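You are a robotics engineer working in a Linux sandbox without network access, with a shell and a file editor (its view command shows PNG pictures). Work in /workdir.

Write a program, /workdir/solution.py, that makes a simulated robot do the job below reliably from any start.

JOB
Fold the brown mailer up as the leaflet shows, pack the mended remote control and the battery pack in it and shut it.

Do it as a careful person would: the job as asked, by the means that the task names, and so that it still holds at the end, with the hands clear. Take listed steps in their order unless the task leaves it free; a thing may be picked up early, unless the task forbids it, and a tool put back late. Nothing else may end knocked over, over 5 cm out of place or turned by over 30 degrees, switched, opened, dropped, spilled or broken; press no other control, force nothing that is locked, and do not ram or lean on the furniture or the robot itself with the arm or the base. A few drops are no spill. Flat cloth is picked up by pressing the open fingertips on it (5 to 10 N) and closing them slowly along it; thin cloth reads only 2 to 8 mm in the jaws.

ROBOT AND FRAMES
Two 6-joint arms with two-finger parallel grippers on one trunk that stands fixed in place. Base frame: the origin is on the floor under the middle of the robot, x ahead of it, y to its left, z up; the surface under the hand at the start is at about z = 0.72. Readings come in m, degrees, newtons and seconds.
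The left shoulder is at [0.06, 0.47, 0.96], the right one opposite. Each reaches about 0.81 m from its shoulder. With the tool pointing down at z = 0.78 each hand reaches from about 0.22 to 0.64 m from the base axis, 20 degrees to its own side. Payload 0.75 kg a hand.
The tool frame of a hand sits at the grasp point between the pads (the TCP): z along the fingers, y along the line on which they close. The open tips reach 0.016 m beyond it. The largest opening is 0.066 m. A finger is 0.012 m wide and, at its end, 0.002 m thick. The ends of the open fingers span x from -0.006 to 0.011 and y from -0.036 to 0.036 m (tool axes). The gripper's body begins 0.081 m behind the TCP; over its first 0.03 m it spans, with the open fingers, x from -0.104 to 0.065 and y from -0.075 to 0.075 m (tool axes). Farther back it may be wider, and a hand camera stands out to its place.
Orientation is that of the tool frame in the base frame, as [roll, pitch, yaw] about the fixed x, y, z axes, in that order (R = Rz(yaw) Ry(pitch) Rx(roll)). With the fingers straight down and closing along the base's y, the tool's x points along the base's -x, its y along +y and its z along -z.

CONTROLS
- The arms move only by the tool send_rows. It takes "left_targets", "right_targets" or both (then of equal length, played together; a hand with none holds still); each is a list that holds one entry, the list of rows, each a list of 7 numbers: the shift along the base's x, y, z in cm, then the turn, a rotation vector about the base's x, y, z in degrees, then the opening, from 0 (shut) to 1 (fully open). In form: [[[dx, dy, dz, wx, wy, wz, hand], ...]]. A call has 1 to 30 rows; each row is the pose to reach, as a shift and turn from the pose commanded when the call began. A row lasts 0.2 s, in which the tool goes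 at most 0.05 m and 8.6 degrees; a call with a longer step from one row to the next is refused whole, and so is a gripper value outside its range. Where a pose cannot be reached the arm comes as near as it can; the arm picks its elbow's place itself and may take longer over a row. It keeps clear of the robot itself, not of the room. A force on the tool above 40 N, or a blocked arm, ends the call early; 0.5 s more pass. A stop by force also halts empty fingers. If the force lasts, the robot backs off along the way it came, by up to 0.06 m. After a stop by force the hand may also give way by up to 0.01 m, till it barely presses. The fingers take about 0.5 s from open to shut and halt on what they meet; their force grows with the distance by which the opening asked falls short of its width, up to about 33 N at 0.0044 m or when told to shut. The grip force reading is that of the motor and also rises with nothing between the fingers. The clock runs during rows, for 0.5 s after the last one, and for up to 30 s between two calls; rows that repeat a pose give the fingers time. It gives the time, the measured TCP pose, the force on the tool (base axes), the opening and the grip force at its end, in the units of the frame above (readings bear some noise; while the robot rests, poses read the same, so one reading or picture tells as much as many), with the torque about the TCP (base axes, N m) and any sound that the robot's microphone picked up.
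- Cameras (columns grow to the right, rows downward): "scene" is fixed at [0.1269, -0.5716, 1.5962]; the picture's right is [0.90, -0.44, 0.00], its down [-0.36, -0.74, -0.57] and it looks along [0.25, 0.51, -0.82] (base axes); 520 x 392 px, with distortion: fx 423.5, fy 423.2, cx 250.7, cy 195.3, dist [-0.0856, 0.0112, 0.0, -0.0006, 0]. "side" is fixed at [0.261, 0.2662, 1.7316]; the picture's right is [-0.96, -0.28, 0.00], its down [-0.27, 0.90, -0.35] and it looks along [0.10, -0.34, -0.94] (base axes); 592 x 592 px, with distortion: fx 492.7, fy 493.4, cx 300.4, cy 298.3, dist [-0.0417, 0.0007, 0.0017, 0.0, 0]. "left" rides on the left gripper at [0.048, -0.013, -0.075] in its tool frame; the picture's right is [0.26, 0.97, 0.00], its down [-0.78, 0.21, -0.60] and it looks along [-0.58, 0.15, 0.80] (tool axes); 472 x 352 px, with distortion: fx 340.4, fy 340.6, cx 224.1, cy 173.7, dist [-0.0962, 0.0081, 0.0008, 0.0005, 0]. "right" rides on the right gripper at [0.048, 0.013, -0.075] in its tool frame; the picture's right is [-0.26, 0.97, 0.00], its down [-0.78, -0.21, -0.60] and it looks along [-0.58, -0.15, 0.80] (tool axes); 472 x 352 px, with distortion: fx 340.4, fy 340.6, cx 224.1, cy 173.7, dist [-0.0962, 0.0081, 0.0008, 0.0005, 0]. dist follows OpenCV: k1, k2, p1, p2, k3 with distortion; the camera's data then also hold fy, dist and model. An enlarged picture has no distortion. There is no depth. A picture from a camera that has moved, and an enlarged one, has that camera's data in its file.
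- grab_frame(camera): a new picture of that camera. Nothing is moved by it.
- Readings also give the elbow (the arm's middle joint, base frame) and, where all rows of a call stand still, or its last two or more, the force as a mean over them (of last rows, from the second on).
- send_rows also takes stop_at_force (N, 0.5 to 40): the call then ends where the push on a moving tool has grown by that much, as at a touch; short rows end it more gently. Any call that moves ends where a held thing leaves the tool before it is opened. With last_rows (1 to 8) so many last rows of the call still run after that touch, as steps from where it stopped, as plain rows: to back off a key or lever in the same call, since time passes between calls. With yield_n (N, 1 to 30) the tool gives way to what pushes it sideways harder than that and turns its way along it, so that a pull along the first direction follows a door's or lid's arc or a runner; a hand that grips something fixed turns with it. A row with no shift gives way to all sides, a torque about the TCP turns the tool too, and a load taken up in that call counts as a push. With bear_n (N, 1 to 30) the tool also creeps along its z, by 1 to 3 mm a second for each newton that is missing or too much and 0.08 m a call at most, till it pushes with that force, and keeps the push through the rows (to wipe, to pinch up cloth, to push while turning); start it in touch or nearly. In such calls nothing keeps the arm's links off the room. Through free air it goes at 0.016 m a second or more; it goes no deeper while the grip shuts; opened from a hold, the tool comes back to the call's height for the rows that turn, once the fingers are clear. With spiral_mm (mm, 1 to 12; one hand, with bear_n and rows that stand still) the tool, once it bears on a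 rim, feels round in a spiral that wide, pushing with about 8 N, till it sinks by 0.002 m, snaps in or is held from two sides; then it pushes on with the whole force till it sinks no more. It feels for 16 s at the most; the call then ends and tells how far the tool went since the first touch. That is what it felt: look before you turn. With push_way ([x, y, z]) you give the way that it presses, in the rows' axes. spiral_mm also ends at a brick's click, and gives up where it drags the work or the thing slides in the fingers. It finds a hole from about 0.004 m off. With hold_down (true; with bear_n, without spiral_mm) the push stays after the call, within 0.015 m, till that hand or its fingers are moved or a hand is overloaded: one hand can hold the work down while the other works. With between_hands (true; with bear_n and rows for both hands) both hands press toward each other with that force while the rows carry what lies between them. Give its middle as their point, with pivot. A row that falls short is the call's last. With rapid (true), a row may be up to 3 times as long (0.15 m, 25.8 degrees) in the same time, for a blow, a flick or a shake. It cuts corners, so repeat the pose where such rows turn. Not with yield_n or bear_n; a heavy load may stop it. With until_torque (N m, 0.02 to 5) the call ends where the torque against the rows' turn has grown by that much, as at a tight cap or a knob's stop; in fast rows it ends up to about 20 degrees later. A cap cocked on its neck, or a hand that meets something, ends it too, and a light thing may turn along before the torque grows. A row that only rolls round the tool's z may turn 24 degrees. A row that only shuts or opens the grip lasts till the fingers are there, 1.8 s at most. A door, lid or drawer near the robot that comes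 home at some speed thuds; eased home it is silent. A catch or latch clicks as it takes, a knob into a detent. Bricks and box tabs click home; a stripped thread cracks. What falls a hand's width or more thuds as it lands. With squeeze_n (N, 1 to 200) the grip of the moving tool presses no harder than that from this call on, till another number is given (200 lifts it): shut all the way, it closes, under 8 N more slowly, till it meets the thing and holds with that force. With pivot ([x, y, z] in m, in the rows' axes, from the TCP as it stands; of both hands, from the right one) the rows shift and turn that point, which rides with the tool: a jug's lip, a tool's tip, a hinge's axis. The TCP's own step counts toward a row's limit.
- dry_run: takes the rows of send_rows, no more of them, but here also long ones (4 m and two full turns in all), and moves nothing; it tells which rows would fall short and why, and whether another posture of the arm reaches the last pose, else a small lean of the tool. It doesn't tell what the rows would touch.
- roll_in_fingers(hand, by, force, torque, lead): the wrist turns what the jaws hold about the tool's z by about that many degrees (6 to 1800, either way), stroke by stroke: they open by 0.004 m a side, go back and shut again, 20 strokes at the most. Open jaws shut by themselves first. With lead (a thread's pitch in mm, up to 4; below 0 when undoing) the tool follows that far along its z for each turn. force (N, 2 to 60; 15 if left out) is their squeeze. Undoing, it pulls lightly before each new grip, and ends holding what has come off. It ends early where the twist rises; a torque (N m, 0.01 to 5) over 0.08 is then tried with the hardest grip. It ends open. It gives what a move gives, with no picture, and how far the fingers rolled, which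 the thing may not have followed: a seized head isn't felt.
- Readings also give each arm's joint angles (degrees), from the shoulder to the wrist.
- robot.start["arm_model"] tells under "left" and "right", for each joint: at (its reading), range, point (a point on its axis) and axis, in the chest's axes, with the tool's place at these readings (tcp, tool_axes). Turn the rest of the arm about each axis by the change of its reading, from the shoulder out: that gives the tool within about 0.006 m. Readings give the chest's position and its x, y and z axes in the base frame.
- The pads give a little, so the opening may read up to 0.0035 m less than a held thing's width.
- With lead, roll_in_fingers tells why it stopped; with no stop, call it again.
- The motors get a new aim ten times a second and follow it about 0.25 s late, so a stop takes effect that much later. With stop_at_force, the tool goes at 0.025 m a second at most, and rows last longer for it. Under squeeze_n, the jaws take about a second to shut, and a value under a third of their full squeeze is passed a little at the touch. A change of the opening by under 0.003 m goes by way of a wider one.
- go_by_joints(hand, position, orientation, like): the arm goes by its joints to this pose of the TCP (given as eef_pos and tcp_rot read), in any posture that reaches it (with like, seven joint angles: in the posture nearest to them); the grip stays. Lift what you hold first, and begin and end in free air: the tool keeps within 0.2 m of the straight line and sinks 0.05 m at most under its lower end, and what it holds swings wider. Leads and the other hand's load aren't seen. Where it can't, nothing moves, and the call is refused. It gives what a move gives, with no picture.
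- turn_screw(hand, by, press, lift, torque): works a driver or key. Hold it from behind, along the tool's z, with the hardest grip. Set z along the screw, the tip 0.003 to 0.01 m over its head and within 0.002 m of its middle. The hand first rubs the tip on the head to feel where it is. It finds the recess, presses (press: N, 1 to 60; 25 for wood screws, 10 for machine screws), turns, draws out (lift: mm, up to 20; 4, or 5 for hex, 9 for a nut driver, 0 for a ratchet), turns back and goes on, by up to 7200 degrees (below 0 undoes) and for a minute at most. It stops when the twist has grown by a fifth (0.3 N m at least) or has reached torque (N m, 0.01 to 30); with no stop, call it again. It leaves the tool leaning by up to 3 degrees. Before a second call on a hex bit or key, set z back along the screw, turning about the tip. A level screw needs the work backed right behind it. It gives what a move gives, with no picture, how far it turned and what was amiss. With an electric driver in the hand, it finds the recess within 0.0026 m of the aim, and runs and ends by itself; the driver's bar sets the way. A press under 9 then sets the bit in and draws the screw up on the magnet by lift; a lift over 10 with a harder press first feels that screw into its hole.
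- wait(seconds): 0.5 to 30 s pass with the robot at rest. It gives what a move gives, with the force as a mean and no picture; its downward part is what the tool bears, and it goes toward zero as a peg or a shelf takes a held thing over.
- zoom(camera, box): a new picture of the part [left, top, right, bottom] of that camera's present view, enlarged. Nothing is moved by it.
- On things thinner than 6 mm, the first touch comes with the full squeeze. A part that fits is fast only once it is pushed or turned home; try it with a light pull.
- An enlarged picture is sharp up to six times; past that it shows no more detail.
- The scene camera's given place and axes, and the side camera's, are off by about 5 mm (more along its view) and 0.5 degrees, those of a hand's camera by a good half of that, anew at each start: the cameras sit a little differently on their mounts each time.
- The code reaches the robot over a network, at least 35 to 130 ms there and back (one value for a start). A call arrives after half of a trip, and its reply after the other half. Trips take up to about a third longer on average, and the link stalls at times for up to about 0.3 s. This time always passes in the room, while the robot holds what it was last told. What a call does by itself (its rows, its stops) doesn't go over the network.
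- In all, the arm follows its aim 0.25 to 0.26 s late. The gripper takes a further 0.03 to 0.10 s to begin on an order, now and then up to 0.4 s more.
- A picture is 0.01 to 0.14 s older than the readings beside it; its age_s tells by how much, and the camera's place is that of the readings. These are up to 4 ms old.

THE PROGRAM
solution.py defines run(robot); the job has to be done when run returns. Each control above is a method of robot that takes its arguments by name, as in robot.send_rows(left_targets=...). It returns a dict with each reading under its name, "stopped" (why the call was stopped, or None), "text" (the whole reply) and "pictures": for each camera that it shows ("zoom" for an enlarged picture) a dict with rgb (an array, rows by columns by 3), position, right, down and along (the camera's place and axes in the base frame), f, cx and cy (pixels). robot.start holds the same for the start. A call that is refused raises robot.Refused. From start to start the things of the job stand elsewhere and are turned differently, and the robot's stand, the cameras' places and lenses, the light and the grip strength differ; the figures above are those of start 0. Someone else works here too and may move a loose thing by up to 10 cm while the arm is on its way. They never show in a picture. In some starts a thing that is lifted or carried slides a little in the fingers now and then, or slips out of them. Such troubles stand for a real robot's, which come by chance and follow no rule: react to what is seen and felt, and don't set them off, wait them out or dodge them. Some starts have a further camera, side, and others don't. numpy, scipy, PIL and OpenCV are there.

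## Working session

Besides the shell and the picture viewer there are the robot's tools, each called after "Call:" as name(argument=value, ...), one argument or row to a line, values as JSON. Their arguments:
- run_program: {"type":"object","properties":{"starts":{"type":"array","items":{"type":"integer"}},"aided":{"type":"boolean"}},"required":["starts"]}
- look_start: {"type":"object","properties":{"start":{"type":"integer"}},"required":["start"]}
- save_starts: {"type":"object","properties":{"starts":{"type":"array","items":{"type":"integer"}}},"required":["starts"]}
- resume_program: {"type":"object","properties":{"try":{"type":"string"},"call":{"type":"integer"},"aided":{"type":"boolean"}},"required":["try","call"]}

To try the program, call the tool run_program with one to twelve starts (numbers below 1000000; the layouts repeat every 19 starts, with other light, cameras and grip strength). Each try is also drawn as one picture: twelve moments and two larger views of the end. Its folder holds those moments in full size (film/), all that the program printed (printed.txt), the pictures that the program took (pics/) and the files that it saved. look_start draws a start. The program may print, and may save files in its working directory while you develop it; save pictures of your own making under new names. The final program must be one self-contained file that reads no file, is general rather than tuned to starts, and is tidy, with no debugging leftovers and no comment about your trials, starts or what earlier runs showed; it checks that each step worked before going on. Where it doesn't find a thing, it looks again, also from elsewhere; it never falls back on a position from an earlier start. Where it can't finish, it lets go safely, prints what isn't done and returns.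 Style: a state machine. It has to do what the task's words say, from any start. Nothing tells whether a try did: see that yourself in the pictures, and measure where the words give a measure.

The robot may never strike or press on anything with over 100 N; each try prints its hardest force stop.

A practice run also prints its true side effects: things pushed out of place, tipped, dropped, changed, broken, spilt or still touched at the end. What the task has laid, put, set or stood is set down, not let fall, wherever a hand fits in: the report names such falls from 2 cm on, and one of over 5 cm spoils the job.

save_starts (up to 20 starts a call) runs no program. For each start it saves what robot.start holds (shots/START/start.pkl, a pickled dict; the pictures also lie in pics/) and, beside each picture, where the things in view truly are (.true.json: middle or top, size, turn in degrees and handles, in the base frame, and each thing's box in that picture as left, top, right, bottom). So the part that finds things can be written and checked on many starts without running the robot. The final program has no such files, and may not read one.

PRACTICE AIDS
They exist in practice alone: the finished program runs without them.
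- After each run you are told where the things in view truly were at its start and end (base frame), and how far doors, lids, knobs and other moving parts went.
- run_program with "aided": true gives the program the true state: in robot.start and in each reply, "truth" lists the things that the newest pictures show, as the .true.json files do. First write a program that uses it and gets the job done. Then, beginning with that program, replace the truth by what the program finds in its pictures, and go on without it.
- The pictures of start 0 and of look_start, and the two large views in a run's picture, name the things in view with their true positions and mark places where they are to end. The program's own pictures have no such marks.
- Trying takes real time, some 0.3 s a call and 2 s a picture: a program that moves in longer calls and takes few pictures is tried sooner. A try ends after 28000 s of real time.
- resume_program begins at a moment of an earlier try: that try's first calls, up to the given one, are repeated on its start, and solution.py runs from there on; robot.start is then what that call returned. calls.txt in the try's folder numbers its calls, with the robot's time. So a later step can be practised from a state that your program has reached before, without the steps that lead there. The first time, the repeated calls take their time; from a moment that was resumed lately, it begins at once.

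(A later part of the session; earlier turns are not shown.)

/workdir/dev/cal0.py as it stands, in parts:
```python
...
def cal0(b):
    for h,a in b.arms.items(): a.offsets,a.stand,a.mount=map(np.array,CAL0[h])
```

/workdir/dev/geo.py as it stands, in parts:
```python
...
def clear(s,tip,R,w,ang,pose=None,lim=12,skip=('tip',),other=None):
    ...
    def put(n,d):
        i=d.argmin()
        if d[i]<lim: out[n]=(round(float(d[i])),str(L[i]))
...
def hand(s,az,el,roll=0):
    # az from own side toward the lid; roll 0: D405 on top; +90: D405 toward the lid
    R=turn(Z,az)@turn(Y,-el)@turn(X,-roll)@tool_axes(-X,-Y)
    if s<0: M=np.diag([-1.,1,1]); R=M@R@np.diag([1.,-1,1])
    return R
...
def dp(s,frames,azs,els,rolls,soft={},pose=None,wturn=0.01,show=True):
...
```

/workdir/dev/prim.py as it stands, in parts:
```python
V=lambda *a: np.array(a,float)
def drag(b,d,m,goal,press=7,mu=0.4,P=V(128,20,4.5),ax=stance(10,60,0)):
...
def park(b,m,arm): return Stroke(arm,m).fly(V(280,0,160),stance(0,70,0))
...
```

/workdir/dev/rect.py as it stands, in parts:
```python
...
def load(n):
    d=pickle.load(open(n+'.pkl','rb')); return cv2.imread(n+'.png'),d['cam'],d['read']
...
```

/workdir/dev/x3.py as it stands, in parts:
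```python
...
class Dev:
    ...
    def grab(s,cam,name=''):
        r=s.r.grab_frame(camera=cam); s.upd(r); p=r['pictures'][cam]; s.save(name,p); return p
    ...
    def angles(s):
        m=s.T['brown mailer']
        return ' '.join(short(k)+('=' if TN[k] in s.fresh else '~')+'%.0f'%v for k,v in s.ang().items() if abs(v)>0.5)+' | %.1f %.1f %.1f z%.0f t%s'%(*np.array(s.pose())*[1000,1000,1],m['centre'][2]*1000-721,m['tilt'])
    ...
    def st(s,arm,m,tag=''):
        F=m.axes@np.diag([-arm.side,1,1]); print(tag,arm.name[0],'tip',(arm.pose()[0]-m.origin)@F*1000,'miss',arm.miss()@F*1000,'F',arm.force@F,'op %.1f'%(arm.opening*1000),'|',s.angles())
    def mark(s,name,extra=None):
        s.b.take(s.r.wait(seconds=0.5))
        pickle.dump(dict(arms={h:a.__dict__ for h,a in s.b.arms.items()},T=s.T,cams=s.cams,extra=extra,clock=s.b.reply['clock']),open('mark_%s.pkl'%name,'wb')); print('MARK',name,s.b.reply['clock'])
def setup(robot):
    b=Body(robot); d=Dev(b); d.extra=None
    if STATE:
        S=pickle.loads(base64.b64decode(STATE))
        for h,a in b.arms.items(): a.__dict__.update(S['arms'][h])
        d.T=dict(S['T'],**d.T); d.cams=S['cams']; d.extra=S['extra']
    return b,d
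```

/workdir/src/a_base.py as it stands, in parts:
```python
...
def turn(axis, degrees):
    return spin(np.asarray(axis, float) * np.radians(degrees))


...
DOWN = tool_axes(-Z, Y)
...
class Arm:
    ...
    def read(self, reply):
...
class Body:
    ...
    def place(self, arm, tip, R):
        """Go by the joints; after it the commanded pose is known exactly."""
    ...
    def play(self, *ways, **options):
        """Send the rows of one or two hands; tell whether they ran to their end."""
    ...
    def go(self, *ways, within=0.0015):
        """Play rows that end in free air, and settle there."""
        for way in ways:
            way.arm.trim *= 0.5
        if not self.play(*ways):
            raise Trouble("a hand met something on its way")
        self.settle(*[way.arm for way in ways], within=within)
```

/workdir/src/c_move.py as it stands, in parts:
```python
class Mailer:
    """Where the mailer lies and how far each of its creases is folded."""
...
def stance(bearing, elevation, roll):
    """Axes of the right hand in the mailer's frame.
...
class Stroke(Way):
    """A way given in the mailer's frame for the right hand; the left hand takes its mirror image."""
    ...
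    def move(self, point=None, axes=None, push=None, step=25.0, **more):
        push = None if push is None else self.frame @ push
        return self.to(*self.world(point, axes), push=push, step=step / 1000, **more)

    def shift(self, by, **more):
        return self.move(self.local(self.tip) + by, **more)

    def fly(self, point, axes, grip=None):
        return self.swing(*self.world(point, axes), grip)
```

```bash
cd /workdir; cat dev/mk.py dev/x3.py dev/cal0.py dev/prim.py dev/e12.py dev/geo.py
```

```text
import sys,glob,base64,pickle,re
# mk.py exp.py [run mark]
src=''.join(open(f).read() for f in sorted(glob.glob('/workdir/src/[a-y]_*.py')))
st=''
if len(sys.argv)>2:
    D=glob.glob('/workdir/runs/%03d_*'%int(sys.argv[2]))[0]; raw=open(D+'/mark_%s.pkl'%sys.argv[3],'rb').read(); st=base64.b64encode(raw).decode()
    t=pickle.loads(raw)['clock']; print(D.split('/')[-1],'clock',t,[l.strip()[:50] for l in open(D+'/calls.txt') if ' wait' in l and any(abs(float(x)-t)<0.7 for x in re.findall(r'\d+\.\d+',l)[:2])])
open('/workdir/solution.py','w').write(src+'\nSTATE=%r\n'%st+open('/workdir/dev/x3.py').read()+open('/workdir/dev/cal0.py').read()+open('/workdir/dev/prim.py').read()+open(sys.argv[1]).read())

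import pickle, time, base64
from PIL import Image
np.set_printoptions(precision=1,suppress=True,linewidth=170)
TN={'front':'front wall','back':'back wall','lid':'lid','flap':'tuck flap'}
for s_,n_ in ((1,'right'),(-1,'left')):
    for a_,b_ in (('front ear','front ear'),('back ear','back ear'),('wing','lid wing'),('outer','outer wall'),('top','wall top'),('inner','inner wall')): TN[a_,s_]=n_+' '+b_
def short(n): return n if isinstance(n,str) else ('R' if n[1]>0 else 'L')+''.join(w[0] for w in n[0].split())
class Dev:
    def __init__(s,body):
        s.b=body; s.r=body.robot; s.T={}; s.fresh=set(); s.upd(s.r.start); s.k=0; s.cams={}; s.calls=0
        for k,p in s.r.start.get('pictures',{}).items(): s.cams[k]={a:v for a,v in p.items() if a!='rgb'}; s.cams[k]['shape']=p['rgb'].shape[:2]
        take=body.take
        def take2(reply):
            take(reply); s.upd(reply)
            for line in reply['text'].split('\n'):
                if any(w in line.lower() for w in ('click','thud','sound','crack','heard','short','reach')): print('   TEXT',line[:260])
        body.take=take2
    def upd(s,r):
        if r.get('truth'): s.fresh=set()
        for t in r.get('truth',[]) or []: n=t['name'].replace('brown mailer ',''); s.T[n]=t; s.fresh.add(n)
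    def save(s,name,p):
        s.k+=1; name='v%02d_%s'%(s.k,name)
        Image.fromarray(p['rgb']).save(name+'.png')
        pickle.dump({'cam':{k:v for k,v in p.items() if k!='rgb'},'T':s.T,'fresh':s.fresh,'read':{k:v for k,v in s.b.reply.items() if k not in('pictures',)}},open(name+'.pkl','wb'))
    def grab(s,cam,name=''):
        r=s.r.grab_frame(camera=cam); s.upd(r); p=r['pictures'][cam]; s.save(name,p); return p
    def zoom(s,cam,P,half,name=''):
        c=s.cams[cam]
        d=np.array(P)-c['position']; z=d@c['along']
        x,y=d@c['right']/z,d@c['down']/z; k=1+c['dist'][0]*(x*x+y*y)
        u=c['cx']+c['f']*x*k; v=c['cy']+c['f']*y*k; w=half*c['f']/z
        H,W=c['shape']; hh=w*H/W
        r=s.r.zoom(camera=cam,box=[int(max(0,u-w)),int(max(0,v-hh)),int(min(W,u+w)),int(min(H,v+hh))]); s.upd(r); p=r['pictures']['zoom']
        s.save(name,p); return p
    def ang(s): return {k:s.T[n]['now'] for k,n in TN.items() if n in s.T}
    def angles(s):
        m=s.T['brown mailer']
        return ' '.join(short(k)+('=' if TN[k] in s.fresh else '~')+'%.0f'%v for k,v in s.ang().items() if abs(v)>0.5)+' | %.1f %.1f %.1f z%.0f t%s'%(*np.array(s.pose())*[1000,1000,1],m['centre'][2]*1000-721,m['tilt'])
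    def pose(s):
        F=panel_frames(s.ang()); A=[[0,0]]; B=[s.T['brown mailer']['centre'][:2]]
        for k,n in TN.items():
            if n not in s.fresh: continue
            par,pt,out,poly=PANELS[k]; q=par; ok=True
            while q!='base': ok&=TN[q] in s.fresh; q=PANELS[q][0]
            if not ok: continue
            p=np.array([*pt,1.5])
            if not isinstance(k,str) and k[0] not in('outer','top','inner'): continue
            R,t=F[k]; A.append((R@p+t)[:2]/1000); B.append(s.T[n]['pivot'][:2])
            P=np.array(poly); c=np.r_[(P.min(0)+P.max(0))/2,1.5]
            if k in('front','back','lid') or k[0] in('outer','top'): A.append((R@c+t)[:2]/1000); B.append(s.T[n]['centre'][:2])
        A=np.array(A);B=np.array(B); a=A-A.mean(0); b=B-B.mean(0); y0=np.radians(s.T['brown mailer']['yaw'])
        yaw=np.arctan2((a[:,0]*b[:,1]-a[:,1]*b[:,0]).sum()+0.001*np.sin(y0),(a*b).sum()+0.001*np.cos(y0))
        o=B.mean(0)-rot_z(yaw)[:2,:2]@A.mean(0); return o[0],o[1],np.degrees(yaw)
    def st(s,arm,m,tag=''):
        F=m.axes@np.diag([-arm.side,1,1]); print(tag,arm.name[0],'tip',(arm.pose()[0]-m.origin)@F*1000,'miss',arm.miss()@F*1000,'F',arm.force@F,'op %.1f'%(arm.opening*1000),'|',s.angles())
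    def mark(s,name,extra=None):
        s.b.take(s.r.wait(seconds=0.5))
        pickle.dump(dict(arms={h:a.__dict__ for h,a in s.b.arms.items()},T=s.T,cams=s.cams,extra=extra,clock=s.b.reply['clock']),open('mark_%s.pkl'%name,'wb')); print('MARK',name,s.b.reply['clock'])
def setup(robot):
    b=Body(robot); d=Dev(b); d.extra=None
    if STATE:
        S=pickle.loads(base64.b64decode(STATE))
        for h,a in b.arms.items(): a.__dict__.update(S['arms'][h])
        d.T=dict(S['T'],**d.T); d.cams=S['cams']; d.extra=S['extra']
    return b,d
CAL0={'right': [[-0.00499, 0.00428, 0.00296, 0.00844, -0.01452, -0.00649], [-0.0027, 5e-05, 0.00134, 0.00377, -0.00235, -0.00055], [0.00165, 0.00043, 0.00041, -0.00617, -0.00014, -0.0004]], 'left': [[-0.02201, 0.0028, -0.00053, 0.07062, -0.01118, -0.09817], [-0.00062, -0.00262, 0.00064, 0.0058, -0.00218, -0.00245], [0.00237, 0.00062, -0.00347, -0.00318, 0.0014, -0.00251]]}
def cal0(b):
    for h,a in b.arms.items(): a.offsets,a.stand,a.mount=map(np.array,CAL0[h])
V=lambda *a: np.array(a,float)
def drag(b,d,m,goal,press=7,mu=0.4,P=V(128,20,4.5),ax=stance(10,60,0)):
    m.put(*d.pose()); arms=(b.left,b.right)
    b.go(*[Stroke(a,m).fly(P+40*Z,ax,0).move(P+8*Z) for a in arms])
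    b.play(*[Stroke(a,m).move(P,step=4).move(push=-press*Z) for a in arms])
    ws=[Stroke(a,m) for a in arms]; p0=np.array([*m.origin[:2],m.yaw]); n=int(max(np.linalg.norm(p0[:2]-goal[:2])/0.01,abs(p0[2]-goal[2])/3))+1
    for k in range(1,n+1):
        m.put(*(p0+(np.array(goal)-p0)*k/n))
        for w in ws: p,R=Stroke(w.arm,m).world(P,ax); w.to(p,R,push=press*(mu*unit(p-w.tip)-Z))
    b.play(*ws)
    for a in arms: d.st(a,m,'dragged')
    b.play(*[Stroke(a,m).move(push=0*Z).shift(5*Z).shift(V(40,0,60)) for a in arms]); print(d.angles()); m.put(*d.pose())
def park(b,m,arm): return Stroke(arm,m).fly(V(280,0,160),stance(0,70,0))
def pinch(b,d,m,arm,E,n,ax,top=45,press=12,sq=7,tilt=-1.8,span=63.0,look=False):
    m.put(*d.pose()); about=np.cross(-n,Z); low=5*abs(ax[2,0]); A=E+n*(span+1)+(3+low)*Z
    def pose(a,half): T=turn(about,a); return A-T@n*(half+1),T@ax
    p,R=pose(tilt,33)
    b.go(Stroke(arm,m).fly(p+40*Z,R,1).move(p+8*Z),within=0.0006)
    b.play(Stroke(arm,m).move(p,step=4).move(push=-press*Z)); d.st(arm,m,'press')
    w=Stroke(arm,m); print('   tilt err',np.degrees(w.frame.T@log_turn(arm.pose()[1]@w.R.T))*-arm.side)
    b.play(Stroke(arm,m).move(grip=54/66).stay(2),squeeze_n=sq); d.st(arm,m,'squeeze')
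    if look: d.grab(arm.name); d.zoom("scene",m.at(E*[-arm.side,1,1]),0.07)
    half=arm.opening*500
    b.play(Stroke(arm,m).move(*pose(6,half),degrees=2.5)); d.st(arm,m,6)
    w=Stroke(arm,m)
    for a in np.arange(10,top+1,5): w.move(*pose(a,half))
    b.play(w); d.st(arm,m,top)
    b.play(Stroke(arm,m).move(grip=1),squeeze_n=200); d.st(arm,m,'open')
    b.play(Stroke(arm,m).move(push=0*Z).shift(8*Z-4*n).shift(50*Z-15*n)); d.st(arm,m,'off')
def pinch2(b,d,m,arm,E,n,ax,top=45,press=12,sq=7,tilt=-1.8,span=63.0,rate=8):
    m.put(*d.pose()); about=np.cross(-n,Z); low=5*abs(ax[2,0]); A=E+n*(span+1)+(3+low)*Z
    def pose(a,half): T=turn(about,a); return A-T@n*(half+1),T@ax
    p,R=pose(tilt,33)
    b.go(Stroke(arm,m).fly(p+40*Z,R,1).move(p+8*Z),within=0.0006)
    b.play(Stroke(arm,m).move(p,step=4).move(push=-press*Z))
    b.play(Stroke(arm,m).move(grip=50/66),squeeze_n=sq); d.st(arm,m,'squeeze')
    half=arm.opening*500; w=Stroke(arm,m)
    for a in np.arange(3,top+1,rate): w.move(*pose(a,half),degrees=20)
    n3=len(w.rows); rows=w.rows
    for i in range(0,n3,3): w.rows=rows[i:i+3]; b.play(w); print('      ',round(arm.opening*1000,1),b.reply[arm.name+'_gripper_force'],d.angles())
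    d.st(arm,m,a);  print('    ',b.reply[arm.name+'_gripper_force'],np.degrees(arm.goal),np.degrees(arm.q-arm.goal))
    ok=arm.opening>0.053
    b.play(Stroke(arm,m).move(grip=1),squeeze_n=200)
    b.play(Stroke(arm,m).move(push=0*Z).shift(8*Z-4*n).shift(50*Z-15*n)); b.place(arm,*arm.pose()); d.st(arm,m,'off'); return ok
def run(robot):
    b,d=setup(robot); cal0(b); L,R=b.left,b.right; m=Mailer(*d.pose()); print(d.angles())
    for el,k in ((74,dict(tilt=-2.5,press=12,sq=8,rate=3)),(110,dict(tilt=-2.5,press=12,sq=8,rate=3))):
        print(el,k)
        if pinch2(b,d,m,R,V(103 if el<90 else 110,117.3,0),-Y,stance(0,el,0),top=30,**k): break
    d.mark('b')
    for el,k in ((90,dict(tilt=-2.3,press=12,sq=8,rate=5)),(70,dict(tilt=-2.3,press=12,sq=8,rate=5))):
        print(el,k)
        if pinch2(b,d,m,R,V(70,-120,0),Y,stance(0,el,0),top=45,**k): break
exec(open('/workdir/src/a_base.py').read()); exec(open('/workdir/src/b_model.py').read())
import pickle
np.set_printoptions(precision=1,suppress=True,linewidth=170)
_S=pickle.load(open('/workdir/shots/0/start.pkl','rb'))
ARM={1:Arm('right',_S),-1:Arm('left',_S)}
def boxpts(x,y,h,st=9):
    xs,ys,hs=[np.linspace(a,b,max(2,int(abs(b-a)/st)+2)) for a,b in (x,y,h)]
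    G=np.stack(np.meshgrid(xs,ys,hs,indexing='ij'),-1); m=np.ones(G.shape[:3],bool); m[1:-1,1:-1,1:-1]=False
    return G[m]
_HP={}
def handpts(w,s=1):
    # tool frame, origin tip midpoint, mm ; returns pts, labels
    k=(round(w),s)
    if k in _HP: return _HP[k]
    P=[];L=[]
    for f in (1,-1):
        for h in [0,3,6,10,14,18,23,28,34,40,46,52,59,66,74,82,90]:
            hw=5+0.354*min(h,66); a=w/2+0.096*min(h,66); b=w/2+2+0.466*min(h,80)
            for x in np.linspace(-hw,hw,int(hw/4)+2):
                for y in (a,b): P.append([x,f*y,-h]); L.append('tip' if h<=10 else 'fing')
            for y in np.linspace(a,b,int((b-a)/6)+2)[1:-1]:
                for x in (-hw,hw): P.append([x,f*y,-h]); L.append('tip' if h<=10 else 'fing')
    for nm,x,y,h in (('rail',(-27,23),(-72,72),(97,122)),('body',(-32,28),(-32,32),(122,235)),('cam',(25,63),(13*s-20,13*s+20),(88,112)),('d405',(-106,-27),(-23,23),(95,140))):
        B=boxpts(x,y,h); B[:,2]*=-1; P+=B.tolist(); L+=[nm]*len(B)
    _HP[k]=np.array(P),np.array(L); return _HP[k]
def polyd(p,poly):
    a=np.array(poly,float); b=np.roll(a,-1,0); e=b-a; d=p[:,None]-a[None]
    t=np.clip((d*e).sum(2)/((e*e).sum(1)+1e-9),0,1); dist=np.linalg.norm(d-t[...,None]*e,axis=2).min(1)
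    cr=((a[None,:,1]>p[:,None,1])!=(b[None,:,1]>p[:,None,1]))&(p[:,None,0]<a[None,:,0]+(p[:,None,1]-a[None,:,1])*e[None,:,0]/(e[None,:,1]+1e-12))
    return np.where(cr.sum(1)%2==1,-dist,dist)
def W(pose,p): return np.array([pose[0],pose[1],TABLE])+(np.asarray(p)@turn(Z,pose[2]).T)/1000
POSE=(0.345,0,-90)
def cloud(s,tip,R,w,pose=None):
    pose=pose or POSE; P,L=handpts(w,s); P=P@R.T+tip
    B=turn(Z,pose[2]); arm=ARM[s]; q=arm.joints_for(W(pose,tip),B@R); room=arm.room(W(pose,tip),B@R)
    if q is not None:
        pts=arm.chain(q)[2]; e,wr=[(B.T@(v-W(pose,[0,0,0])))*1000 for v in (pts[2],pts[3])]
        ax=unit(wr-e); n1=unit(np.cross(ax,Z)); n2=np.cross(ax,n1)
        F=np.array([e+(wr-e)*t+28*(np.cos(a)*n1+np.sin(a)*n2) for t in np.linspace(0.3,1,12) for a in np.arange(6)*1.047])
        P=np.vstack([P,F]); L=np.r_[L,['fore']*len(F)]
    return P,L,room,q
def clear(s,tip,R,w,ang,pose=None,lim=12,skip=('tip',),other=None):
    pose=pose or POSE; P,L,room,q=cloud(s,np.array(tip,float),R,w,pose); out={}
    keep=~np.isin(L,skip); P=P[keep]; L=L[keep]
    def put(n,d):
        i=d.argmin()
        if d[i]<lim: out[n]=(round(float(d[i])),str(L[i]))
    put('table',np.where(L=='fing',P[:,2]+8,P[:,2]))
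    Wp=W(pose,P); put('slab',np.maximum(Wp[:,0]-0.18,Wp[:,2]-0.84)*1000)
    for n,(Rp,t) in panel_frames(ang).items():
        if abs(Rp[2,2]-1)<1e-6: continue
        p=(P-t)@Rp; m=np.abs(p[:,2]-1.5)<lim+2
        if m.any():
            d=np.full(len(P),99.); sd=polyd(p[m,:2],PANELS[n][3]); dz=p[m,2]-1.5
            d[m]=np.hypot(np.maximum(sd,0),dz)-1.5
            near=(np.abs(dz)<5)&(sd<0)
            if (dz[near]>0).any() and (dz[near]<0).any(): d[np.where(m)[0][near]]=sd[near]
            put(n if isinstance(n,str) else n[0]+'%+d'%n[1],d)
    if other is not None:
        from scipy.spatial import cKDTree
        put('hand',cKDTree(other).query(P)[0]-8)
    return room,out,(None if q is None else np.degrees(q).round())
def hand(s,az,el,roll=0):
    # az from own side toward the lid; roll 0: D405 on top; +90: D405 toward the lid
    R=turn(Z,az)@turn(Y,-el)@turn(X,-roll)@tool_axes(-X,-Y)
    if s<0: M=np.diag([-1.,1,1]); R=M@R@np.diag([1.,-1,1])
    return R
if False:
    print(hand(1,0,0,0),hand(1,0,90,90),hand(-1,0,30,90))
def cost_of(room,out,soft={},want=8):
    c=max(0,14-room)**2*0.5
    for n,(d,l) in out.items():
        w=soft.get(n,1.0); c+=w*min(max(0,want-d),40)**2*0.2
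    return c
def dp(s,frames,azs,els,rolls,soft={},pose=None,wturn=0.01,show=True):
    # frames: list of (tipfun(R)->tip, w, ang, other)
    G=[(a,e,r) for a in azs for e in els for r in rolls]; Rs=np.array([hand(s,*g) for g in G])
    tr=np.einsum('aij,bij->ab',Rs,Rs); D=np.degrees(np.arccos(np.clip((tr-1)/2,-1,1)))**2*wturn
    acc=None; back=[]; info=[]
    for tip,w,ang,*o in frames:
        res=[clear(s,tip(R) if callable(tip) else tip,R,w,ang,pose,other=o[0] if o else None) for R in Rs]; info.append(res)
        c=np.array([cost_of(r[0],r[1],soft) for r in res])
        if acc is None: acc=c
        else: M=acc[:,None]+D; back.append(M.argmin(0)); acc=M.min(0)+c
    k=[int(acc.argmin())]
    for b in back[::-1]: k.append(int(b[k[-1]]))
    k=k[::-1]
    for i,j in enumerate(k): print(G[j],'room %.0f'%info[i][j][0],info[i][j][1],info[i][j][2])
    print('cost',acc.min()); return [G[j] for j in k]
```

View /workdir/runs/002_start2/leaf.png

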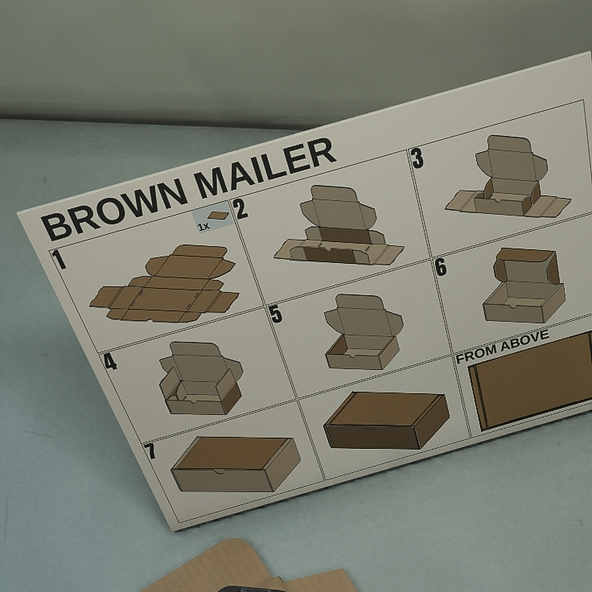

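View /workdir/start0/pics/000_side.png

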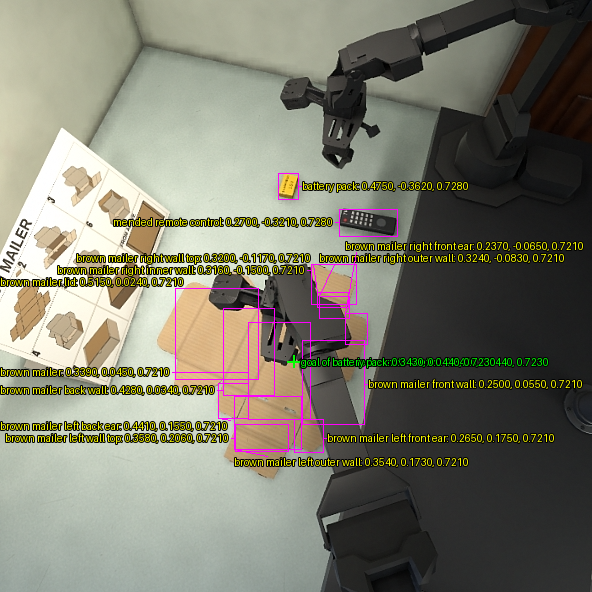

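Call:
resume_program(
  try="016_start0",
  call=19,
  aided=true,
)

```text
start 0: the program ran to its end; ended at 89 s after 39 calls; force stops 0; side effects: none; picture: runs/021_start0/film.png
truly, at the start (base frame, m): brown mailer middle [0.339, 0.045, 0.721], turned -97.0 degrees; mended remote control middle [0.27, -0.321, 0.728], turned -86.0 degrees; brown mailer inside top [0.343, 0.044, 0.723], turned -97.0 degrees; battery pack middle [0.475, -0.362, 0.728], turned -88.0 degrees; brown mailer back wall middle [0.428, 0.034, 0.721], turned to -0.0 degrees (shut 90.0, open 0.0); brown mailer front wall middle [0.25, 0.055, 0.721], turned to 0.0 degrees (shut 90.0, open 0.0); brown mailer left outer wall middle [0.354, 0.173, 0.721], turned to -0.0 degrees (shut 90.0, open 0.0); brown mailer right outer wall middle [0.324, -0.083, 0.721], turned to -0.0 degrees (shut 90.0, open 0.0); brown mailer left back ear middle [0.441, 0.155, 0.721], turned to 0.0 degrees (shut 90.0, open 0.0); brown mailer right back ear middle [0.412, -0.086, 0.721], turned to 0.0 degrees (shut 90.0, open 0.0); brown mailer left front ear middle [0.265, 0.175, 0.721], turned to -0.0 degrees (shut 90.0, open 0.0); brown mailer left wall top middle [0.358, 0.206, 0.721], turned to 0.0 degrees (shut 90.0, open 0.0); brown mailer right front ear middle [0.237, -0.065, 0.721], turned to -0.0 degrees (shut 90.0, open 0.0); brown mailer lid middle [0.515, 0.024, 0.721], turned to -0.0 degrees (shut 90.0, open 0.0); brown mailer right wall top middle [0.32, -0.117, 0.721], turned to 0.0 degrees (shut 90.0, open 0.0); brown mailer right inner wall middle [0.316, -0.15, 0.721], turned to 0.0 degrees (shut 90.0, open 0.0)
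truly, at the end (base frame, m): brown mailer middle [0.355, -0.001, 0.724], turned -88.0 degrees; mended remote control middle [0.27, -0.321, 0.728], turned -86.0 degrees; brown mailer inside top [0.359, -0.001, 0.725], turned -88.0 degrees; battery pack middle [0.475, -0.362, 0.728], turned -88.0 degrees; brown mailer right front ear middle [0.273, -0.125, 0.737], turned to 0.2 degrees (shut 90.0, open 0.0); brown mailer front wall middle [0.268, -0.004, 0.737], turned to 18.6 degrees (shut 90.0, open 0.0); brown mailer right outer wall middle [0.359, -0.13, 0.724], turned to 0.6 degrees (shut 90.0, open 0.0); brown mailer right wall top middle [0.36, -0.164, 0.725], turned to 0.4 degrees (shut 90.0, open 0.0); brown mailer right inner wall middle [0.361, -0.197, 0.725], turned to -0.1 degrees (shut 90.0, open 0.0); brown mailer left inner wall middle [0.348, 0.195, 0.725], turned to 0.0 degrees (shut 90.0, open 0.0); brown mailer left front ear middle [0.264, 0.117, 0.737], turned to 0.2 degrees (shut 90.0, open 0.0); brown mailer right back ear middle [0.447, -0.119, 0.722], turned to 0.0 degrees (shut 90.0, open 0.0); brown mailer left wall top middle [0.349, 0.162, 0.724], turned to 0.9 degrees (shut 90.0, open 0.0); brown mailer back wall middle [0.444, 0.002, 0.722], turned to 3.2 degrees (shut 90.0, open 0.0); brown mailer left outer wall middle [0.35, 0.128, 0.724], turned to 0.0 degrees (shut 90.0, open 0.0); brown mailer left back ear middle [0.439, 0.123, 0.722], turned to 0.2 degrees (shut 90.0, open 0.0)
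truly, parts that move: brown mailer back wall turns from 90 (shut) to 0 (open) degrees: -0 at the start, -0 to 17.9 on the way, 3.2 at the end; brown mailer front wall turns from 90 (shut) to 0 (open) degrees: 0 at the start, 0 to 45.9 on the way, 18.6 at the end; brown mailer left outer wall turns from 90 (shut) to 0 (open) degrees: -0 at the start, -0 to -0 on the way, 0 at the end; brown mailer right outer wall turns from 90 (shut) to 0 (open) degrees: -0 at the start, -0 to 0.7 on the way, 0.6 at the end; brown mailer left back ear turns from 90 (shut) to 0 (open) degrees: 0 at the start, 0 to 0.2 on the way, 0.2 at the end; brown mailer right back ear turns from 90 (shut) to 0 (open) degrees: 0 at the start, 0 to 13.7 on the way, 0 at the end; brown mailer left front ear turns from 90 (shut) to 0 (open) degrees: -0 at the start, -0 to 0.2 on the way, 0.2 at the end; brown mailer left wall top turns from 90 (shut) to 0 (open) degrees: 0 at the start, 0 to 1 on the way, 0.9 at the end
Lt=1 | 353.8 -0.7 -87.2 z1 t0
74 {'tilt': -2.5, 'press': 12, 'sq': 8, 'rate': 3}
squeeze r tip [102.3  86.8   3.5] miss [-0.7 -0.5  0.6] F [-0.1  1.4 15.8] op 62.2 | Lt=1 | 354.3 -1.1 -87.0 z1 t0
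       53.1 0.0 Lt=1 | 353.2 -2.3 -87.2 z1 t0
       49.2 0.2 Lt=1 | 353.2 -2.6 -87.1 z1 t0
       49.2 0.1 Lt=1 | 353.3 -2.8 -87.2 z1 t0
       49.4 0.0 Lt=1 | 353.5 -2.8 -87.1 z1 t0
30 r tip [104.2  74.8  17.8] miss [ 1.2 -6.3 -2.6] F [-2.4 -1.4  6.7] op 49.4 | Lt=1 | 353.5 -2.8 -87.1 z1 t0
     0.0 [ 47.9  38.7 103.5 -60.1  10.5   7.7] [ 0.4 -0.2  0.8  0.6  0.   0.2]
off r tip [105.3  99.8  72.4] miss [0. 0. 0.] F [ 0.3 -0.3  1.8] op 65.8 | Lt=1 | 352.1 -1.9 -87.6 z1 t0
110 {'tilt': -2.5, 'press': 12, 'sq': 8, 'rate': 3}
squeeze r tip [110.1  89.5   3.3] miss [0.1 2.3 0.1] F [ 0.4 -0.7 20.2] op 61.2 | Lt=1 | 355.1 -1.6 -87.2 z1 t0
       60.1 5.9 back=10 Rbe=8 Lt=1 | 355.0 -1.5 -87.5 z1 t0
       60.2 5.0 back=18 Rbe=14 Lt=1 | 355.2 -1.4 -88.0 z0 t0
       50.0 0.0 back=2 lid=-1 Lt=1 | 355.4 -1.3 -88.0 z1 t0
       50.0 0.0 back=2 lid=-1 Lt=1 | 355.4 -1.3 -88.0 z1 t0
30 r tip [110.7  78.8  17.2] miss [ 0.7 -1.8 -3.3] F [-2.2  3.1 11.1] op 50.0 | back=2 lid=-1 Lt=1 | 355.4 -1.3 -88.0 z1 t0
     0.0 [ 57.8  52.6  74.3 -42.   62.   -5.8] [-0.5  0.1 -0.3  2.2 -0.2 -0.5]
off r tip [111.2  98.4  67.9] miss [0. 0. 0.] F [ 0.5 -0.4  0.9] op 65.4 | back=2 lid=-1 Lt=1 | 354.0 -1.0 -88.3 z1 t0
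MARK b 69.1
90 {'tilt': -2.3, 'press': 12, 'sq': 8, 'rate': 5}
squeeze r tip [ 70.2 -89.1   2.1] miss [0.2 0.9 0.5] F [ 0.7 -1.2 19.1] op 62.8 | back=2 lid~-1 Lt=1 | 353.4 -1.1 -88.4 z1 t0
       62.0 9.4 front=16 back=2 lid~-1 Lt=1 | 353.3 -1.0 -88.3 z0 t0
       61.5 6.5 front=31 back=2 lid~-1 Lt=1 | 353.2 -1.0 -88.3 z0 t0
       59.4 6.2 front=46 back=2 lid~-1 Lt=1 | 353.2 -1.0 -88.3 z0 t0
43 r tip [ 70.5 -80.7  24.8] miss [ 0.5 -1.  -0.3] F [ 2.2 -6.2 21.2] op 59.4 | front=46 back=2 lid~-1 Lt=1 | 353.2 -1.0 -88.3 z0 t0
     6.2 [ 48.1  59.9  61.6  28.9  91.9 -51.8] [ 0.5 -0.3  0.2 -1.  -0.2 -0.1]
off r tip [  72.8 -100.7   75.5] miss [0. 0. 0.] F [ 1.6 -1.4  0.9] op 66.0 | front=19 back=3 lid~-1 Ro=1 Lt=1 | 354.7 -1.0 -88.0 z3 t2
```

```bash
cd /workdir; cat dev/g1.py dev/g2.py; cat dev/e11.py | head -40
```

```text
exec(open('/workdir/dev/geo.py').read().split("if __name__")[0])
def pinch(s,E,n,R0,ang,name,tops=(0,30,45,55),pose=None):
    E=np.array(E,float); n=np.array(n,float); A=E+n*63.5+[0,0,3]
    for a in tops:
        T=turn(np.cross(-n,Z),a); R=T@R0; tip=A+T@(-n*32.5)
        print(name,s,a,clear(s,tip,R,64,dict(ang,**{}) ,pose))
for xc in (0.29,0.345):
    p=(xc,0,-90); print(xc)
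    pinch(1,(224.5,0,0),-X,hand(1,0,90,90),{},'inner',pose=p)
    pinch(1,(224.5,0,0),-X,turn(X,15)@hand(1,0,90,90),{},'inner15',pose=p,tops=(45,55))
    for el in (90,70,55):
        pinch(1,(106,117.4,0),-Y,hand(1,0,el,0),{},'back%d'%el,pose=p,tops=(0,45,55))
for el in (90,70,55):
    pinch(1,(60,-120,0),Y,hand(1,0,el,0),{'back':83},'front%d'%el,tops=(0,45,55))
exec(open('/workdir/dev/geo.py').read())
def onwall(a,x,r,sy=1,off=5):
    a=np.radians(a); return np.array([x,sy*(59+r*np.cos(a)+off*np.sin(a)),1.5+r*np.sin(a)-off*np.cos(a)])
fr=[(onwall(a,x,r),0,{'back':a,('back ear',1):e,('inner',1):18,('inner',-1):18}) for a,x,r,e in ((20,88,50,55),(40,86,50,45),(60,84,50,30),(80,80,50,25),(100,80,50,25),(120,80,50,25),(140,80,50,25),(165,80,50,10))]
dp(1,fr,range(-30,61,15),(30,40,50,60,75),range(-180,180,30),soft={'back ear+1':0.3,'back':0.2},pose=(0.33,0,-90))
print('holder')
for x,y in ((-50,-15),(-30,-30)):
  fr=[(lambda R:np.array([x,y,3+abs(R[2,1])*33]),64,{'back':a,('inner',1):18,('inner',-1):18}) for a in (20,100,125)]
  dp(-1,fr,range(-45,16,15),(30,40,50,60),(0,180,90,-90),pose=(0.33,0,-90),wturn=10)
def drag2(b,d,m,arm,goal,press=6,mu=0.6,bear=None,at=V(0,0,0),lean=20):
    m.put(*d.pose()); ax=turn(Z,-20)@turn(Y,lean)@stance(0,90,0); P=at+(3+5*abs(ax[2,0]))*Z
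    b.go(Stroke(arm,m).fly(P+30*Z,ax,1).move(P+8*Z))
    b.play(Stroke(arm,m).move(P,step=4).move(push=-press*Z))
    w=Stroke(arm,m); p0=np.array([*m.origin[:2],m.yaw]); n=int(max(np.linalg.norm(p0[:2]-goal[:2])/0.008,abs(p0[2]-goal[2])/2))+1
    v=np.r_[unit(goal[:2]-p0[:2]),0]
    for k in range(1,n+1):
        m.put(*(p0+(np.array(goal)-p0)*k/n)); g=Stroke(arm,m); w.to(*g.world(P,ax),push=press*(mu*v-Z))
    b.play(w,**({'bear_n':bear} if bear else {})); d.st(arm,m,'dragged to %s'%goal)
    b.play(Stroke(arm,m).move(push=0*Z).shift(5*Z).shift(25*Z)); b.place(arm,*arm.pose()); print(d.angles())
def run(robot):
    b,d=setup(robot); cal0(b); L,R=b.left,b.right; m=Mailer(*d.pose()); print(d.angles())
    b.place(L,[0.35,0.3,0.92],DOWN); b.place(R,[0.35,-0.2,0.92],DOWN); d.grab('side')
    drag2(b,d,m,R,V(0.31,0,-75),press=5,mu=0.6)
    drag2(b,d,m,R,V(0.34,0.04,-100),press=3,mu=0.6)
    drag2(b,d,m,R,V(0.31,0,-75),press=2,mu=0.6,bear=3)
    drag2(b,d,m,R,V(0.34,0.04,-100),press=9,mu=0.6)
    drag2(b,d,m,R,V(0.35,0,-90),press=5,mu=0.6)
    print(b.reply['text']); print(b.reply.keys())
    b.play(Stroke(R,m).fly(V(70,-110,60),stance(0,70,0)).move(V(70,-110,10))); print(b.reply['text']); d.st(R,m)
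    b.play(Stroke(R,m).move(V(70,-60,60))); print(b.reply['text']); d.st(R,m)
```

```bash
cd /workdir; cat > dev/g3.py <<'E'
exec(open('/workdir/dev/geo.py').read())
def onwall(a,x,r,sy=1,off=6):
    a=np.radians(a); return np.array([x,sy*(59+r*np.cos(a)+off*np.sin(a)),1.5+r*np.sin(a)-off*np.cos(a)])
fr=[(onwall(a,x,r),0,{'back':a,('wing',1):e,('inner',1):18,('inner',-1):18}) for a,x,r,e in ((12,132,138,0),(20,118,135,10),(30,95,130,20),(45,80,120,20),(60,76,108,10),(80,76,90,10),(100,76,70,10),(120,76,55,10),(140,76,52,10),(163,76,52,10))]
for f in fr: print(f[0])
dp(1,fr,range(-15,46,15),(10,20,30,40,50,60),(-30,0,30,60),soft={'wing+1':0.1,'back':0.2,'lid':0.2},pose=(0.33,0,-90))
E
time python3 dev/g3.py; python3 - <<'E'
import json,glob,pickle
for k in (0,2,9,4):
    T=json.load(open(glob.glob('/workdir/shots/%d/pics/*scene.true.json'%k)[0])) if glob.glob('/workdir/shots/%d/pics/*scene.true.json'%k) else None
    print(k,[t['name'] for t in (T if isinstance(T,list) else T.get('things',[]))][:30] if T else glob.glob('/workdir/shots/%d/*'%k))
E
```

```text
[132.  195.2  24.3]
[118.  187.9  42. ]
[ 95.  174.6  61.3]
[ 80.  148.1  82.1]
[ 76.  118.2  92. ]
[76.  80.5 89.1]
[76.  52.8 71.5]
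[76.  36.7 52.1]
[76.  23.  39.5]
[76.  11.  22.4]
(0, 30, 30) room 13 {'wing+1': (3, 'fing')} [ 18.  57.  79.  80.  57. -99.]
(0, 30, 30) room 16 {'wing+1': (-13, 'fing')} [ 20.  54.  81.  80.  56. -97.]
(0, 20, 30) room 15 {'wing+1': (-24, 'fing')} [  21.   55.   84.   92.   61. -105.]
(15, 20, 30) room 13 {'lid': (0, 'fing'), 'wing+1': (-23, 'fing')} [ 22.  57.  74.  79.  72. -98.]
(15, 20, 30) room 18 {'lid': (-3, 'fing'), 'wing+1': (-22, 'fing')} [  24.   52.   83.   82.   70. -102.]
(30, 20, 30) room 15 {'lid': (3, 'fing'), 'wing+1': (2, 'fing')} [  26.   55.   77.   72.   80. -101.]
(45, 30, 30) room 14 {'lid': (8, 'fing'), 'wing+1': (8, 'fing')} [ 30.  56.  70.  57.  84. -98.]
(45, 40, 30) room 18 {'back': (8, 'fing'), 'lid': (10, 'fing'), 'back ear+1': (8, 'fing'), 'wing+1': (10, 'fing')} [ 33.  52.  77.  51.  74. -97.]
(45, 40, 30) room 18 {'back': (9, 'fing'), 'back ear+1': (9, 'fing')} [ 34.  52.  80.  53.  71. -99.]
(45, 40, 30) room 18 {'back': (8, 'fing'), 'back ear+1': (10, 'fing')} [  35.   52.   83.   54.   69. -102.]
cost 87.08669665497182
0 ['brown mailer', 'mended remote control', 'brown mailer inside', 'battery pack', 'brown mailer back wall', 'brown mailer front wall', 'brown mailer left outer wall', 'brown mailer right outer wall', 'brown mailer left back ear', 'brown mailer right back ear', 'brown mailer left front ear', 'brown mailer left wall top', 'brown mailer right front ear', 'brown mailer lid', 'brown mailer right wall top', 'brown mailer right inner wall']
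2 ['brown mailer', 'mended remote control', 'brown mailer inside', 'battery pack', 'brown mailer back wall', 'brown mailer front wall', 'brown mailer right outer wall', 'brown mailer right back ear', 'brown mailer left outer wall', 'brown mailer left back ear', 'brown mailer lid', 'brown mailer right wall top', 'brown mailer right front ear', 'brown mailer left wall top', 'brown mailer left front ear', 'brown mailer right lid wing']
9 ['brown mailer', 'mended remote control', 'brown mailer inside', 'battery pack', 'brown mailer front wall', 'brown mailer back wall', 'brown mailer right outer wall', 'brown mailer right front ear', 'brown mailer right back ear', 'brown mailer left outer wall', 'brown mailer right wall top', 'brown mailer left front ear', 'brown mailer left back ear', 'brown mailer right inner wall', 'brown mailer left wall top', 'brown mailer lid']
4 ['brown mailer', 'mended remote control', 'brown mailer inside', 'battery pack', 'brown mailer back wall', 'brown mailer front wall', 'brown mailer right outer wall', 'brown mailer left outer wall', 'brown mailer right back ear', 'brown mailer right front ear', 'brown mailer right inner wall', 'brown mailer left back ear', 'brown mailer right wall top', 'brown mailer left front ear', 'brown mailer lid', 'brown mailer left wall top']
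real	0m12.908s
user	0m12.705s
sys	0m0.144s
```

```bash
cd /workdir; cat >> dev/prim.py <<'E'
def pinchN(b,d,m,arms,E,n,ax,top=45,press=12,sq=8,tilt=-2.2,span=63.0,rate=5,log=0):
    m.put(*d.pose()); about=np.cross(-n,Z); low=5*abs(ax[2,0]); A=E+n*(span+1)+(3+low)*Z
    def pose(a,half): T=turn(about,a); return A-T@n*(half+1),T@ax
    p,R=pose(tilt,33)
    b.go(*[Stroke(a,m).fly(p+40*Z,R,1).move(p+8*Z) for a in arms],within=0.0006)
    b.play(*[Stroke(a,m).move(p,step=4).move(push=-press*Z) for a in arms])
    b.play(*[Stroke(a,m).move(grip=50/66) for a in arms],squeeze_n=sq)
    for a in arms: d.st(a,m,'squeeze')
    ws=[Stroke(a,m) for a in arms]
    for w in ws:
        for a in np.arange(3,top+1,rate): w.move(*pose(a,w.arm.opening*500),degrees=20)
    steps(b,d,ws,log or 30)
    ok=all(a.opening>0.053 for a in arms)
    b.play(*[Stroke(a,m).move(grip=1) for a in arms],squeeze_n=200)
    b.play(*[Stroke(a,m).move(push=0*Z).shift(8*Z-4*n).shift(50*Z-15*n) for a in arms]); print('off',ok,d.angles()); return ok
def steps(b,d,ws,k,m=None,pic=None):
    rows=[w.rows for w in ws]
    for i in range(0,len(rows[0]),k):
        for w,r in zip(ws,rows): w.rows=r[i:i+k]; w.q=w.rows[-1][0]
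        ok=b.play(*ws)
        if pic: pic()
        if m: d.st(ws[0].arm,m,'  %d'%i)
        else: print('      ',[round(w.arm.opening*1000,1) for w in ws],d.angles())
        if not ok: return False
    return True
def onwall(a,x,r,sy=1,off=6):
    a=np.radians(a); return np.array([x,sy*(59+r*np.cos(a)+off*np.sin(a)),1.5+r*np.sin(a)-off*np.cos(a)])
def hold(b,d,m,arm,P,ax,press=12):
    P=P+1.5*Z; b.go(Stroke(arm,m).fly(P+70*Z,ax,0).move(P+8*Z),within=0.003)
    b.play(Stroke(arm,m).move(P,step=4).move(push=-press*Z))
def unhold(b,m,arm): b.play(Stroke(arm,m).move(push=0*Z).shift(6*Z).shift(V(30,0,70)))
E
cat > dev/e13.py <<'E'
def run(robot):
    b,d=setup(robot); cal0(b); L,R=b.left,b.right
    b.place(L,[0.35,0.25,0.92],DOWN); b.place(R,[0.35,-0.25,0.92],DOWN); d.grab('side'); m=Mailer(*d.pose()); print(d.angles())
    drag(b,d,m,V(0.32,0,-90)); b.play(park(b,m,L),park(b,m,R)); d.mark('a')
    for a in (R,L):
        for k in range(3):
            if pinchN(b,d,m,[a],V(224.5,0,0),-X,turn(X,10)@stance(0,90,90)): break
        b.play(park(b,m,a))
    d.mark('b')
    pinchN(b,d,m,[L,R],V(106,117.3,0),-Y,stance(0,90,180),top=38,log=2)
    b.play(park(b,m,L),park(b,m,R)); d.grab('side'); print(d.angles()); d.mark('c')
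E
python3 - <<'E'
exec(open('/workdir/dev/geo.py').read())
for roll in (0,180):
  for a in (0,20,38):
    T=turn(X,a); print(roll,a,clear(1,np.array([106,54,3])+T@Y*32,T@hand(1,0,90,roll),64,{},(0.32,0,-90)))
print(clear(1,np.array([280,0,160]),hand(1,0,70,0),64,{},(0.32,0,-90)))
print(clear(1,np.array([190,0,3]),turn(X,10)@hand(1,0,90,90),64,{},(0.32,0,-90)))
E
```

```text
0 0 (np.float64(22.067666894987383), {}, array([ 47.,  48.,  78.,   0.,  54., -43.]))
0 20 (np.float64(28.988488081287596), {}, array([ 54.,  41.,  94., -28.,  36., -15.]))
0 38 (np.float64(29.92425014038892), {}, array([ 61.,  40., 103., -66.,  36.,  26.]))
180 0 (np.float64(22.654990964167776), {}, array([ 46.,  47.,  80.,   0.,  53., 136.]))
180 20 (np.float64(10.236882808638711), {}, array([ 53.,  40.,  95., -28.,  36., 165.]))
180 38 (np.float64(21.644387620670738), {}, array([  60.,   40.,  104.,  -67.,   35., -153.]))
(np.float64(41.85423478265653), {}, array([ 25.,  -3., 129.,  25.,  48., -82.]))
(np.float64(20.90852410856969), {}, array([ 51.,  30., 118., -18.,  27.,  67.]))
```

```bash
cd /workdir; sed -i 's/stance(0,90,180),top=38/stance(0,83,0),top=38/' dev/e13.py; python3 dev/mk.py dev/e13.py
```

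```text
(no output)
```

Call:
run_program(
  starts=[0],
  aided=true,
)

```text
start 0: the program ran to its end; ended at 85 s after 48 calls; force stops 0; side effects: none; picture: runs/022_start0/film.png
truly, at the start (base frame, m): brown mailer middle [0.339, 0.045, 0.721], turned -97.0 degrees; mended remote control middle [0.27, -0.321, 0.728], turned -86.0 degrees; brown mailer inside top [0.343, 0.044, 0.723], turned -97.0 degrees; battery pack middle [0.475, -0.362, 0.728], turned -88.0 degrees; brown mailer back wall middle [0.428, 0.034, 0.721], turned to -0.0 degrees (shut 90.0, open 0.0); brown mailer front wall middle [0.25, 0.055, 0.721], turned to 0.0 degrees (shut 90.0, open 0.0); brown mailer left outer wall middle [0.354, 0.173, 0.721], turned to -0.0 degrees (shut 90.0, open 0.0); brown mailer right outer wall middle [0.324, -0.083, 0.721], turned to -0.0 degrees (shut 90.0, open 0.0); brown mailer left back ear middle [0.441, 0.155, 0.721], turned to 0.0 degrees (shut 90.0, open 0.0); brown mailer right back ear middle [0.412, -0.086, 0.721], turned to 0.0 degrees (shut 90.0, open 0.0); brown mailer left front ear middle [0.265, 0.175, 0.721], turned to -0.0 degrees (shut 90.0, open 0.0); brown mailer left wall top middle [0.358, 0.206, 0.721], turned to 0.0 degrees (shut 90.0, open 0.0); brown mailer right front ear middle [0.237, -0.065, 0.721], turned to -0.0 degrees (shut 90.0, open 0.0); brown mailer lid middle [0.515, 0.024, 0.721], turned to -0.0 degrees (shut 90.0, open 0.0); brown mailer right wall top middle [0.32, -0.117, 0.721], turned to 0.0 degrees (shut 90.0, open 0.0); brown mailer right inner wall middle [0.316, -0.15, 0.721], turned to 0.0 degrees (shut 90.0, open 0.0)
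truly, at the end (base frame, m): brown mailer middle [0.324, 0.004, 0.722], turned -91.0 degrees; mended remote control middle [0.27, -0.321, 0.728], turned -86.0 degrees; brown mailer inside top [0.328, 0.004, 0.723], turned -91.0 degrees; battery pack middle [0.475, -0.362, 0.728], turned -88.0 degrees; brown mailer right inner wall middle [0.32, -0.191, 0.729], turned to 13.8 degrees (shut 90.0, open 0.0); brown mailer left inner wall middle [0.327, 0.199, 0.729], turned to 14.3 degrees (shut 90.0, open 0.0); brown mailer right wall top middle [0.321, -0.159, 0.722], turned to 0.4 degrees (shut 90.0, open 0.0); brown mailer left wall top middle [0.327, 0.167, 0.722], turned to 0.8 degrees (shut 90.0, open 0.0); brown mailer right outer wall middle [0.321, -0.125, 0.721], turned to -0.0 degrees (shut 90.0, open 0.0); brown mailer left outer wall middle [0.326, 0.133, 0.721], turned to -0.0 degrees (shut 90.0, open 0.0); brown mailer right front ear middle [0.233, -0.115, 0.722], turned to 0.0 degrees (shut 90.0, open 0.0); brown mailer right back ear middle [0.41, -0.118, 0.722], turned to 0.1 degrees (shut 90.0, open 0.0); brown mailer left front ear middle [0.238, 0.127, 0.722], turned to 0.1 degrees (shut 90.0, open 0.0); brown mailer left back ear middle [0.414, 0.124, 0.722], turned to 0.1 degrees (shut 90.0, open 0.0); brown mailer left lid wing middle [0.504, 0.111, 0.722], turned to 0.0 degrees (shut 90.0, open 0.0); brown mailer right lid wing middle [0.5, -0.109, 0.722], turned to 0.0 degrees (shut 90.0, open 0.0)
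truly, parts that move: brown mailer back wall turns from 90 (shut) to 0 (open) degrees: -0 at the start, -0 to -0 on the way, 0 at the end; brown mailer front wall turns from 90 (shut) to 0 (open) degrees: 0 at the start, 0 to 0.1 on the way, 0.1 at the end; brown mailer left outer wall turns from 90 (shut) to 0 (open) degrees: -0 at the start, -0.2 to -0 on the way, -0 at the end; brown mailer right outer wall turns from 90 (shut) to 0 (open) degrees: -0 at the start, -0.1 to -0 on the way, -0 at the end; brown mailer left back ear turns from 90 (shut) to 0 (open) degrees: 0 at the start, 0 to 0.1 on the way, 0.1 at the end; brown mailer right back ear turns from 90 (shut) to 0 (open) degrees: 0 at the start, 0 to 0.1 on the way, 0.1 at the end; brown mailer left front ear turns from 90 (shut) to 0 (open) degrees: -0 at the start, -0 to 0.1 on the way, 0.1 at the end; brown mailer left wall top turns from 90 (shut) to 0 (open) degrees: 0 at the start, 0 to 7.4 on the way, 0.8 at the end
 | 338.7 44.7 -96.7 z0 t0
dragged l tip [129.8  22.3   6.2] miss [1.8 2.3 1.7] F [1.5 4.8 4.4] op 0.0 |  | 322.7 4.0 -91.2 z1 t0
dragged r tip [129.5  18.5   6.6] miss [ 1.5 -1.5  2.1] F [-3.5  1.4  6.7] op 0.1 |  | 322.7 4.0 -91.2 z1 t0
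 | 322.4 3.0 -90.9 z1 t0
MARK a 16.3
squeeze r tip [194.1  -1.4   3.3] miss [-0.4 -1.4  0.7] F [ 2.8 -2.9 17.3] op 62.3 |  | 322.3 2.0 -90.9 z1 t0
       [60.0] Rt=9 Ri=38 | 322.4 2.0 -90.9 z1 t0
off True Ri=14 | 323.1 3.9 -91.1 z1 t0
squeeze l tip [195.9  -0.1   2.4] miss [ 1.4 -0.1 -0.2] F [ 0.9 -0.3 16.5] op 61.8 | Ri=14 | 323.1 5.7 -91.1 z1 t0
       [59.7] Ri=14 Lt=7 Li=40 | 323.2 5.3 -91.1 z1 t0
off True Ri=14 Lt=1 Li=14 | 323.4 4.3 -91.2 z1 t0
MARK b 60.5
squeeze l tip [108.   87.    1.7] miss [ 2.  -0.3 -0.6] F [ 0.9 -1.9 15.7] op 62.1 | Ri=14 Lt=1 Li=14 | 324.0 4.0 -91.0 z1 t0
squeeze r tip [106.7  86.4   2.3] miss [ 0.7 -0.9  0. ] F [ 3.7 -4.3 17.6] op 63.1 | Ri=14 Lt=1 Li=14 | 324.0 4.0 -91.0 z1 t0
       [50.0, 51.0] Ri=14 Lt=1 Li=14 | 324.4 3.9 -90.9 z1 t0
       [50.0, 49.9] Ri=14 Lt=1 Li=14 | 324.3 4.0 -91.0 z1 t0
       [50.0, 49.9] Ri=14 Lt=1 Li=14 | 324.3 4.0 -91.0 z1 t0
       [49.5, 49.3] Ri=14 Lt=1 Li=14 | 324.2 4.0 -91.1 z0 t0
off False Ri=14 Lt=1 Li=14 | 323.8 4.0 -91.0 z1 t0
Ri=14 Lt=1 Li=14 | 323.7 4.0 -91.0 z1 t0
MARK c 84.8
```

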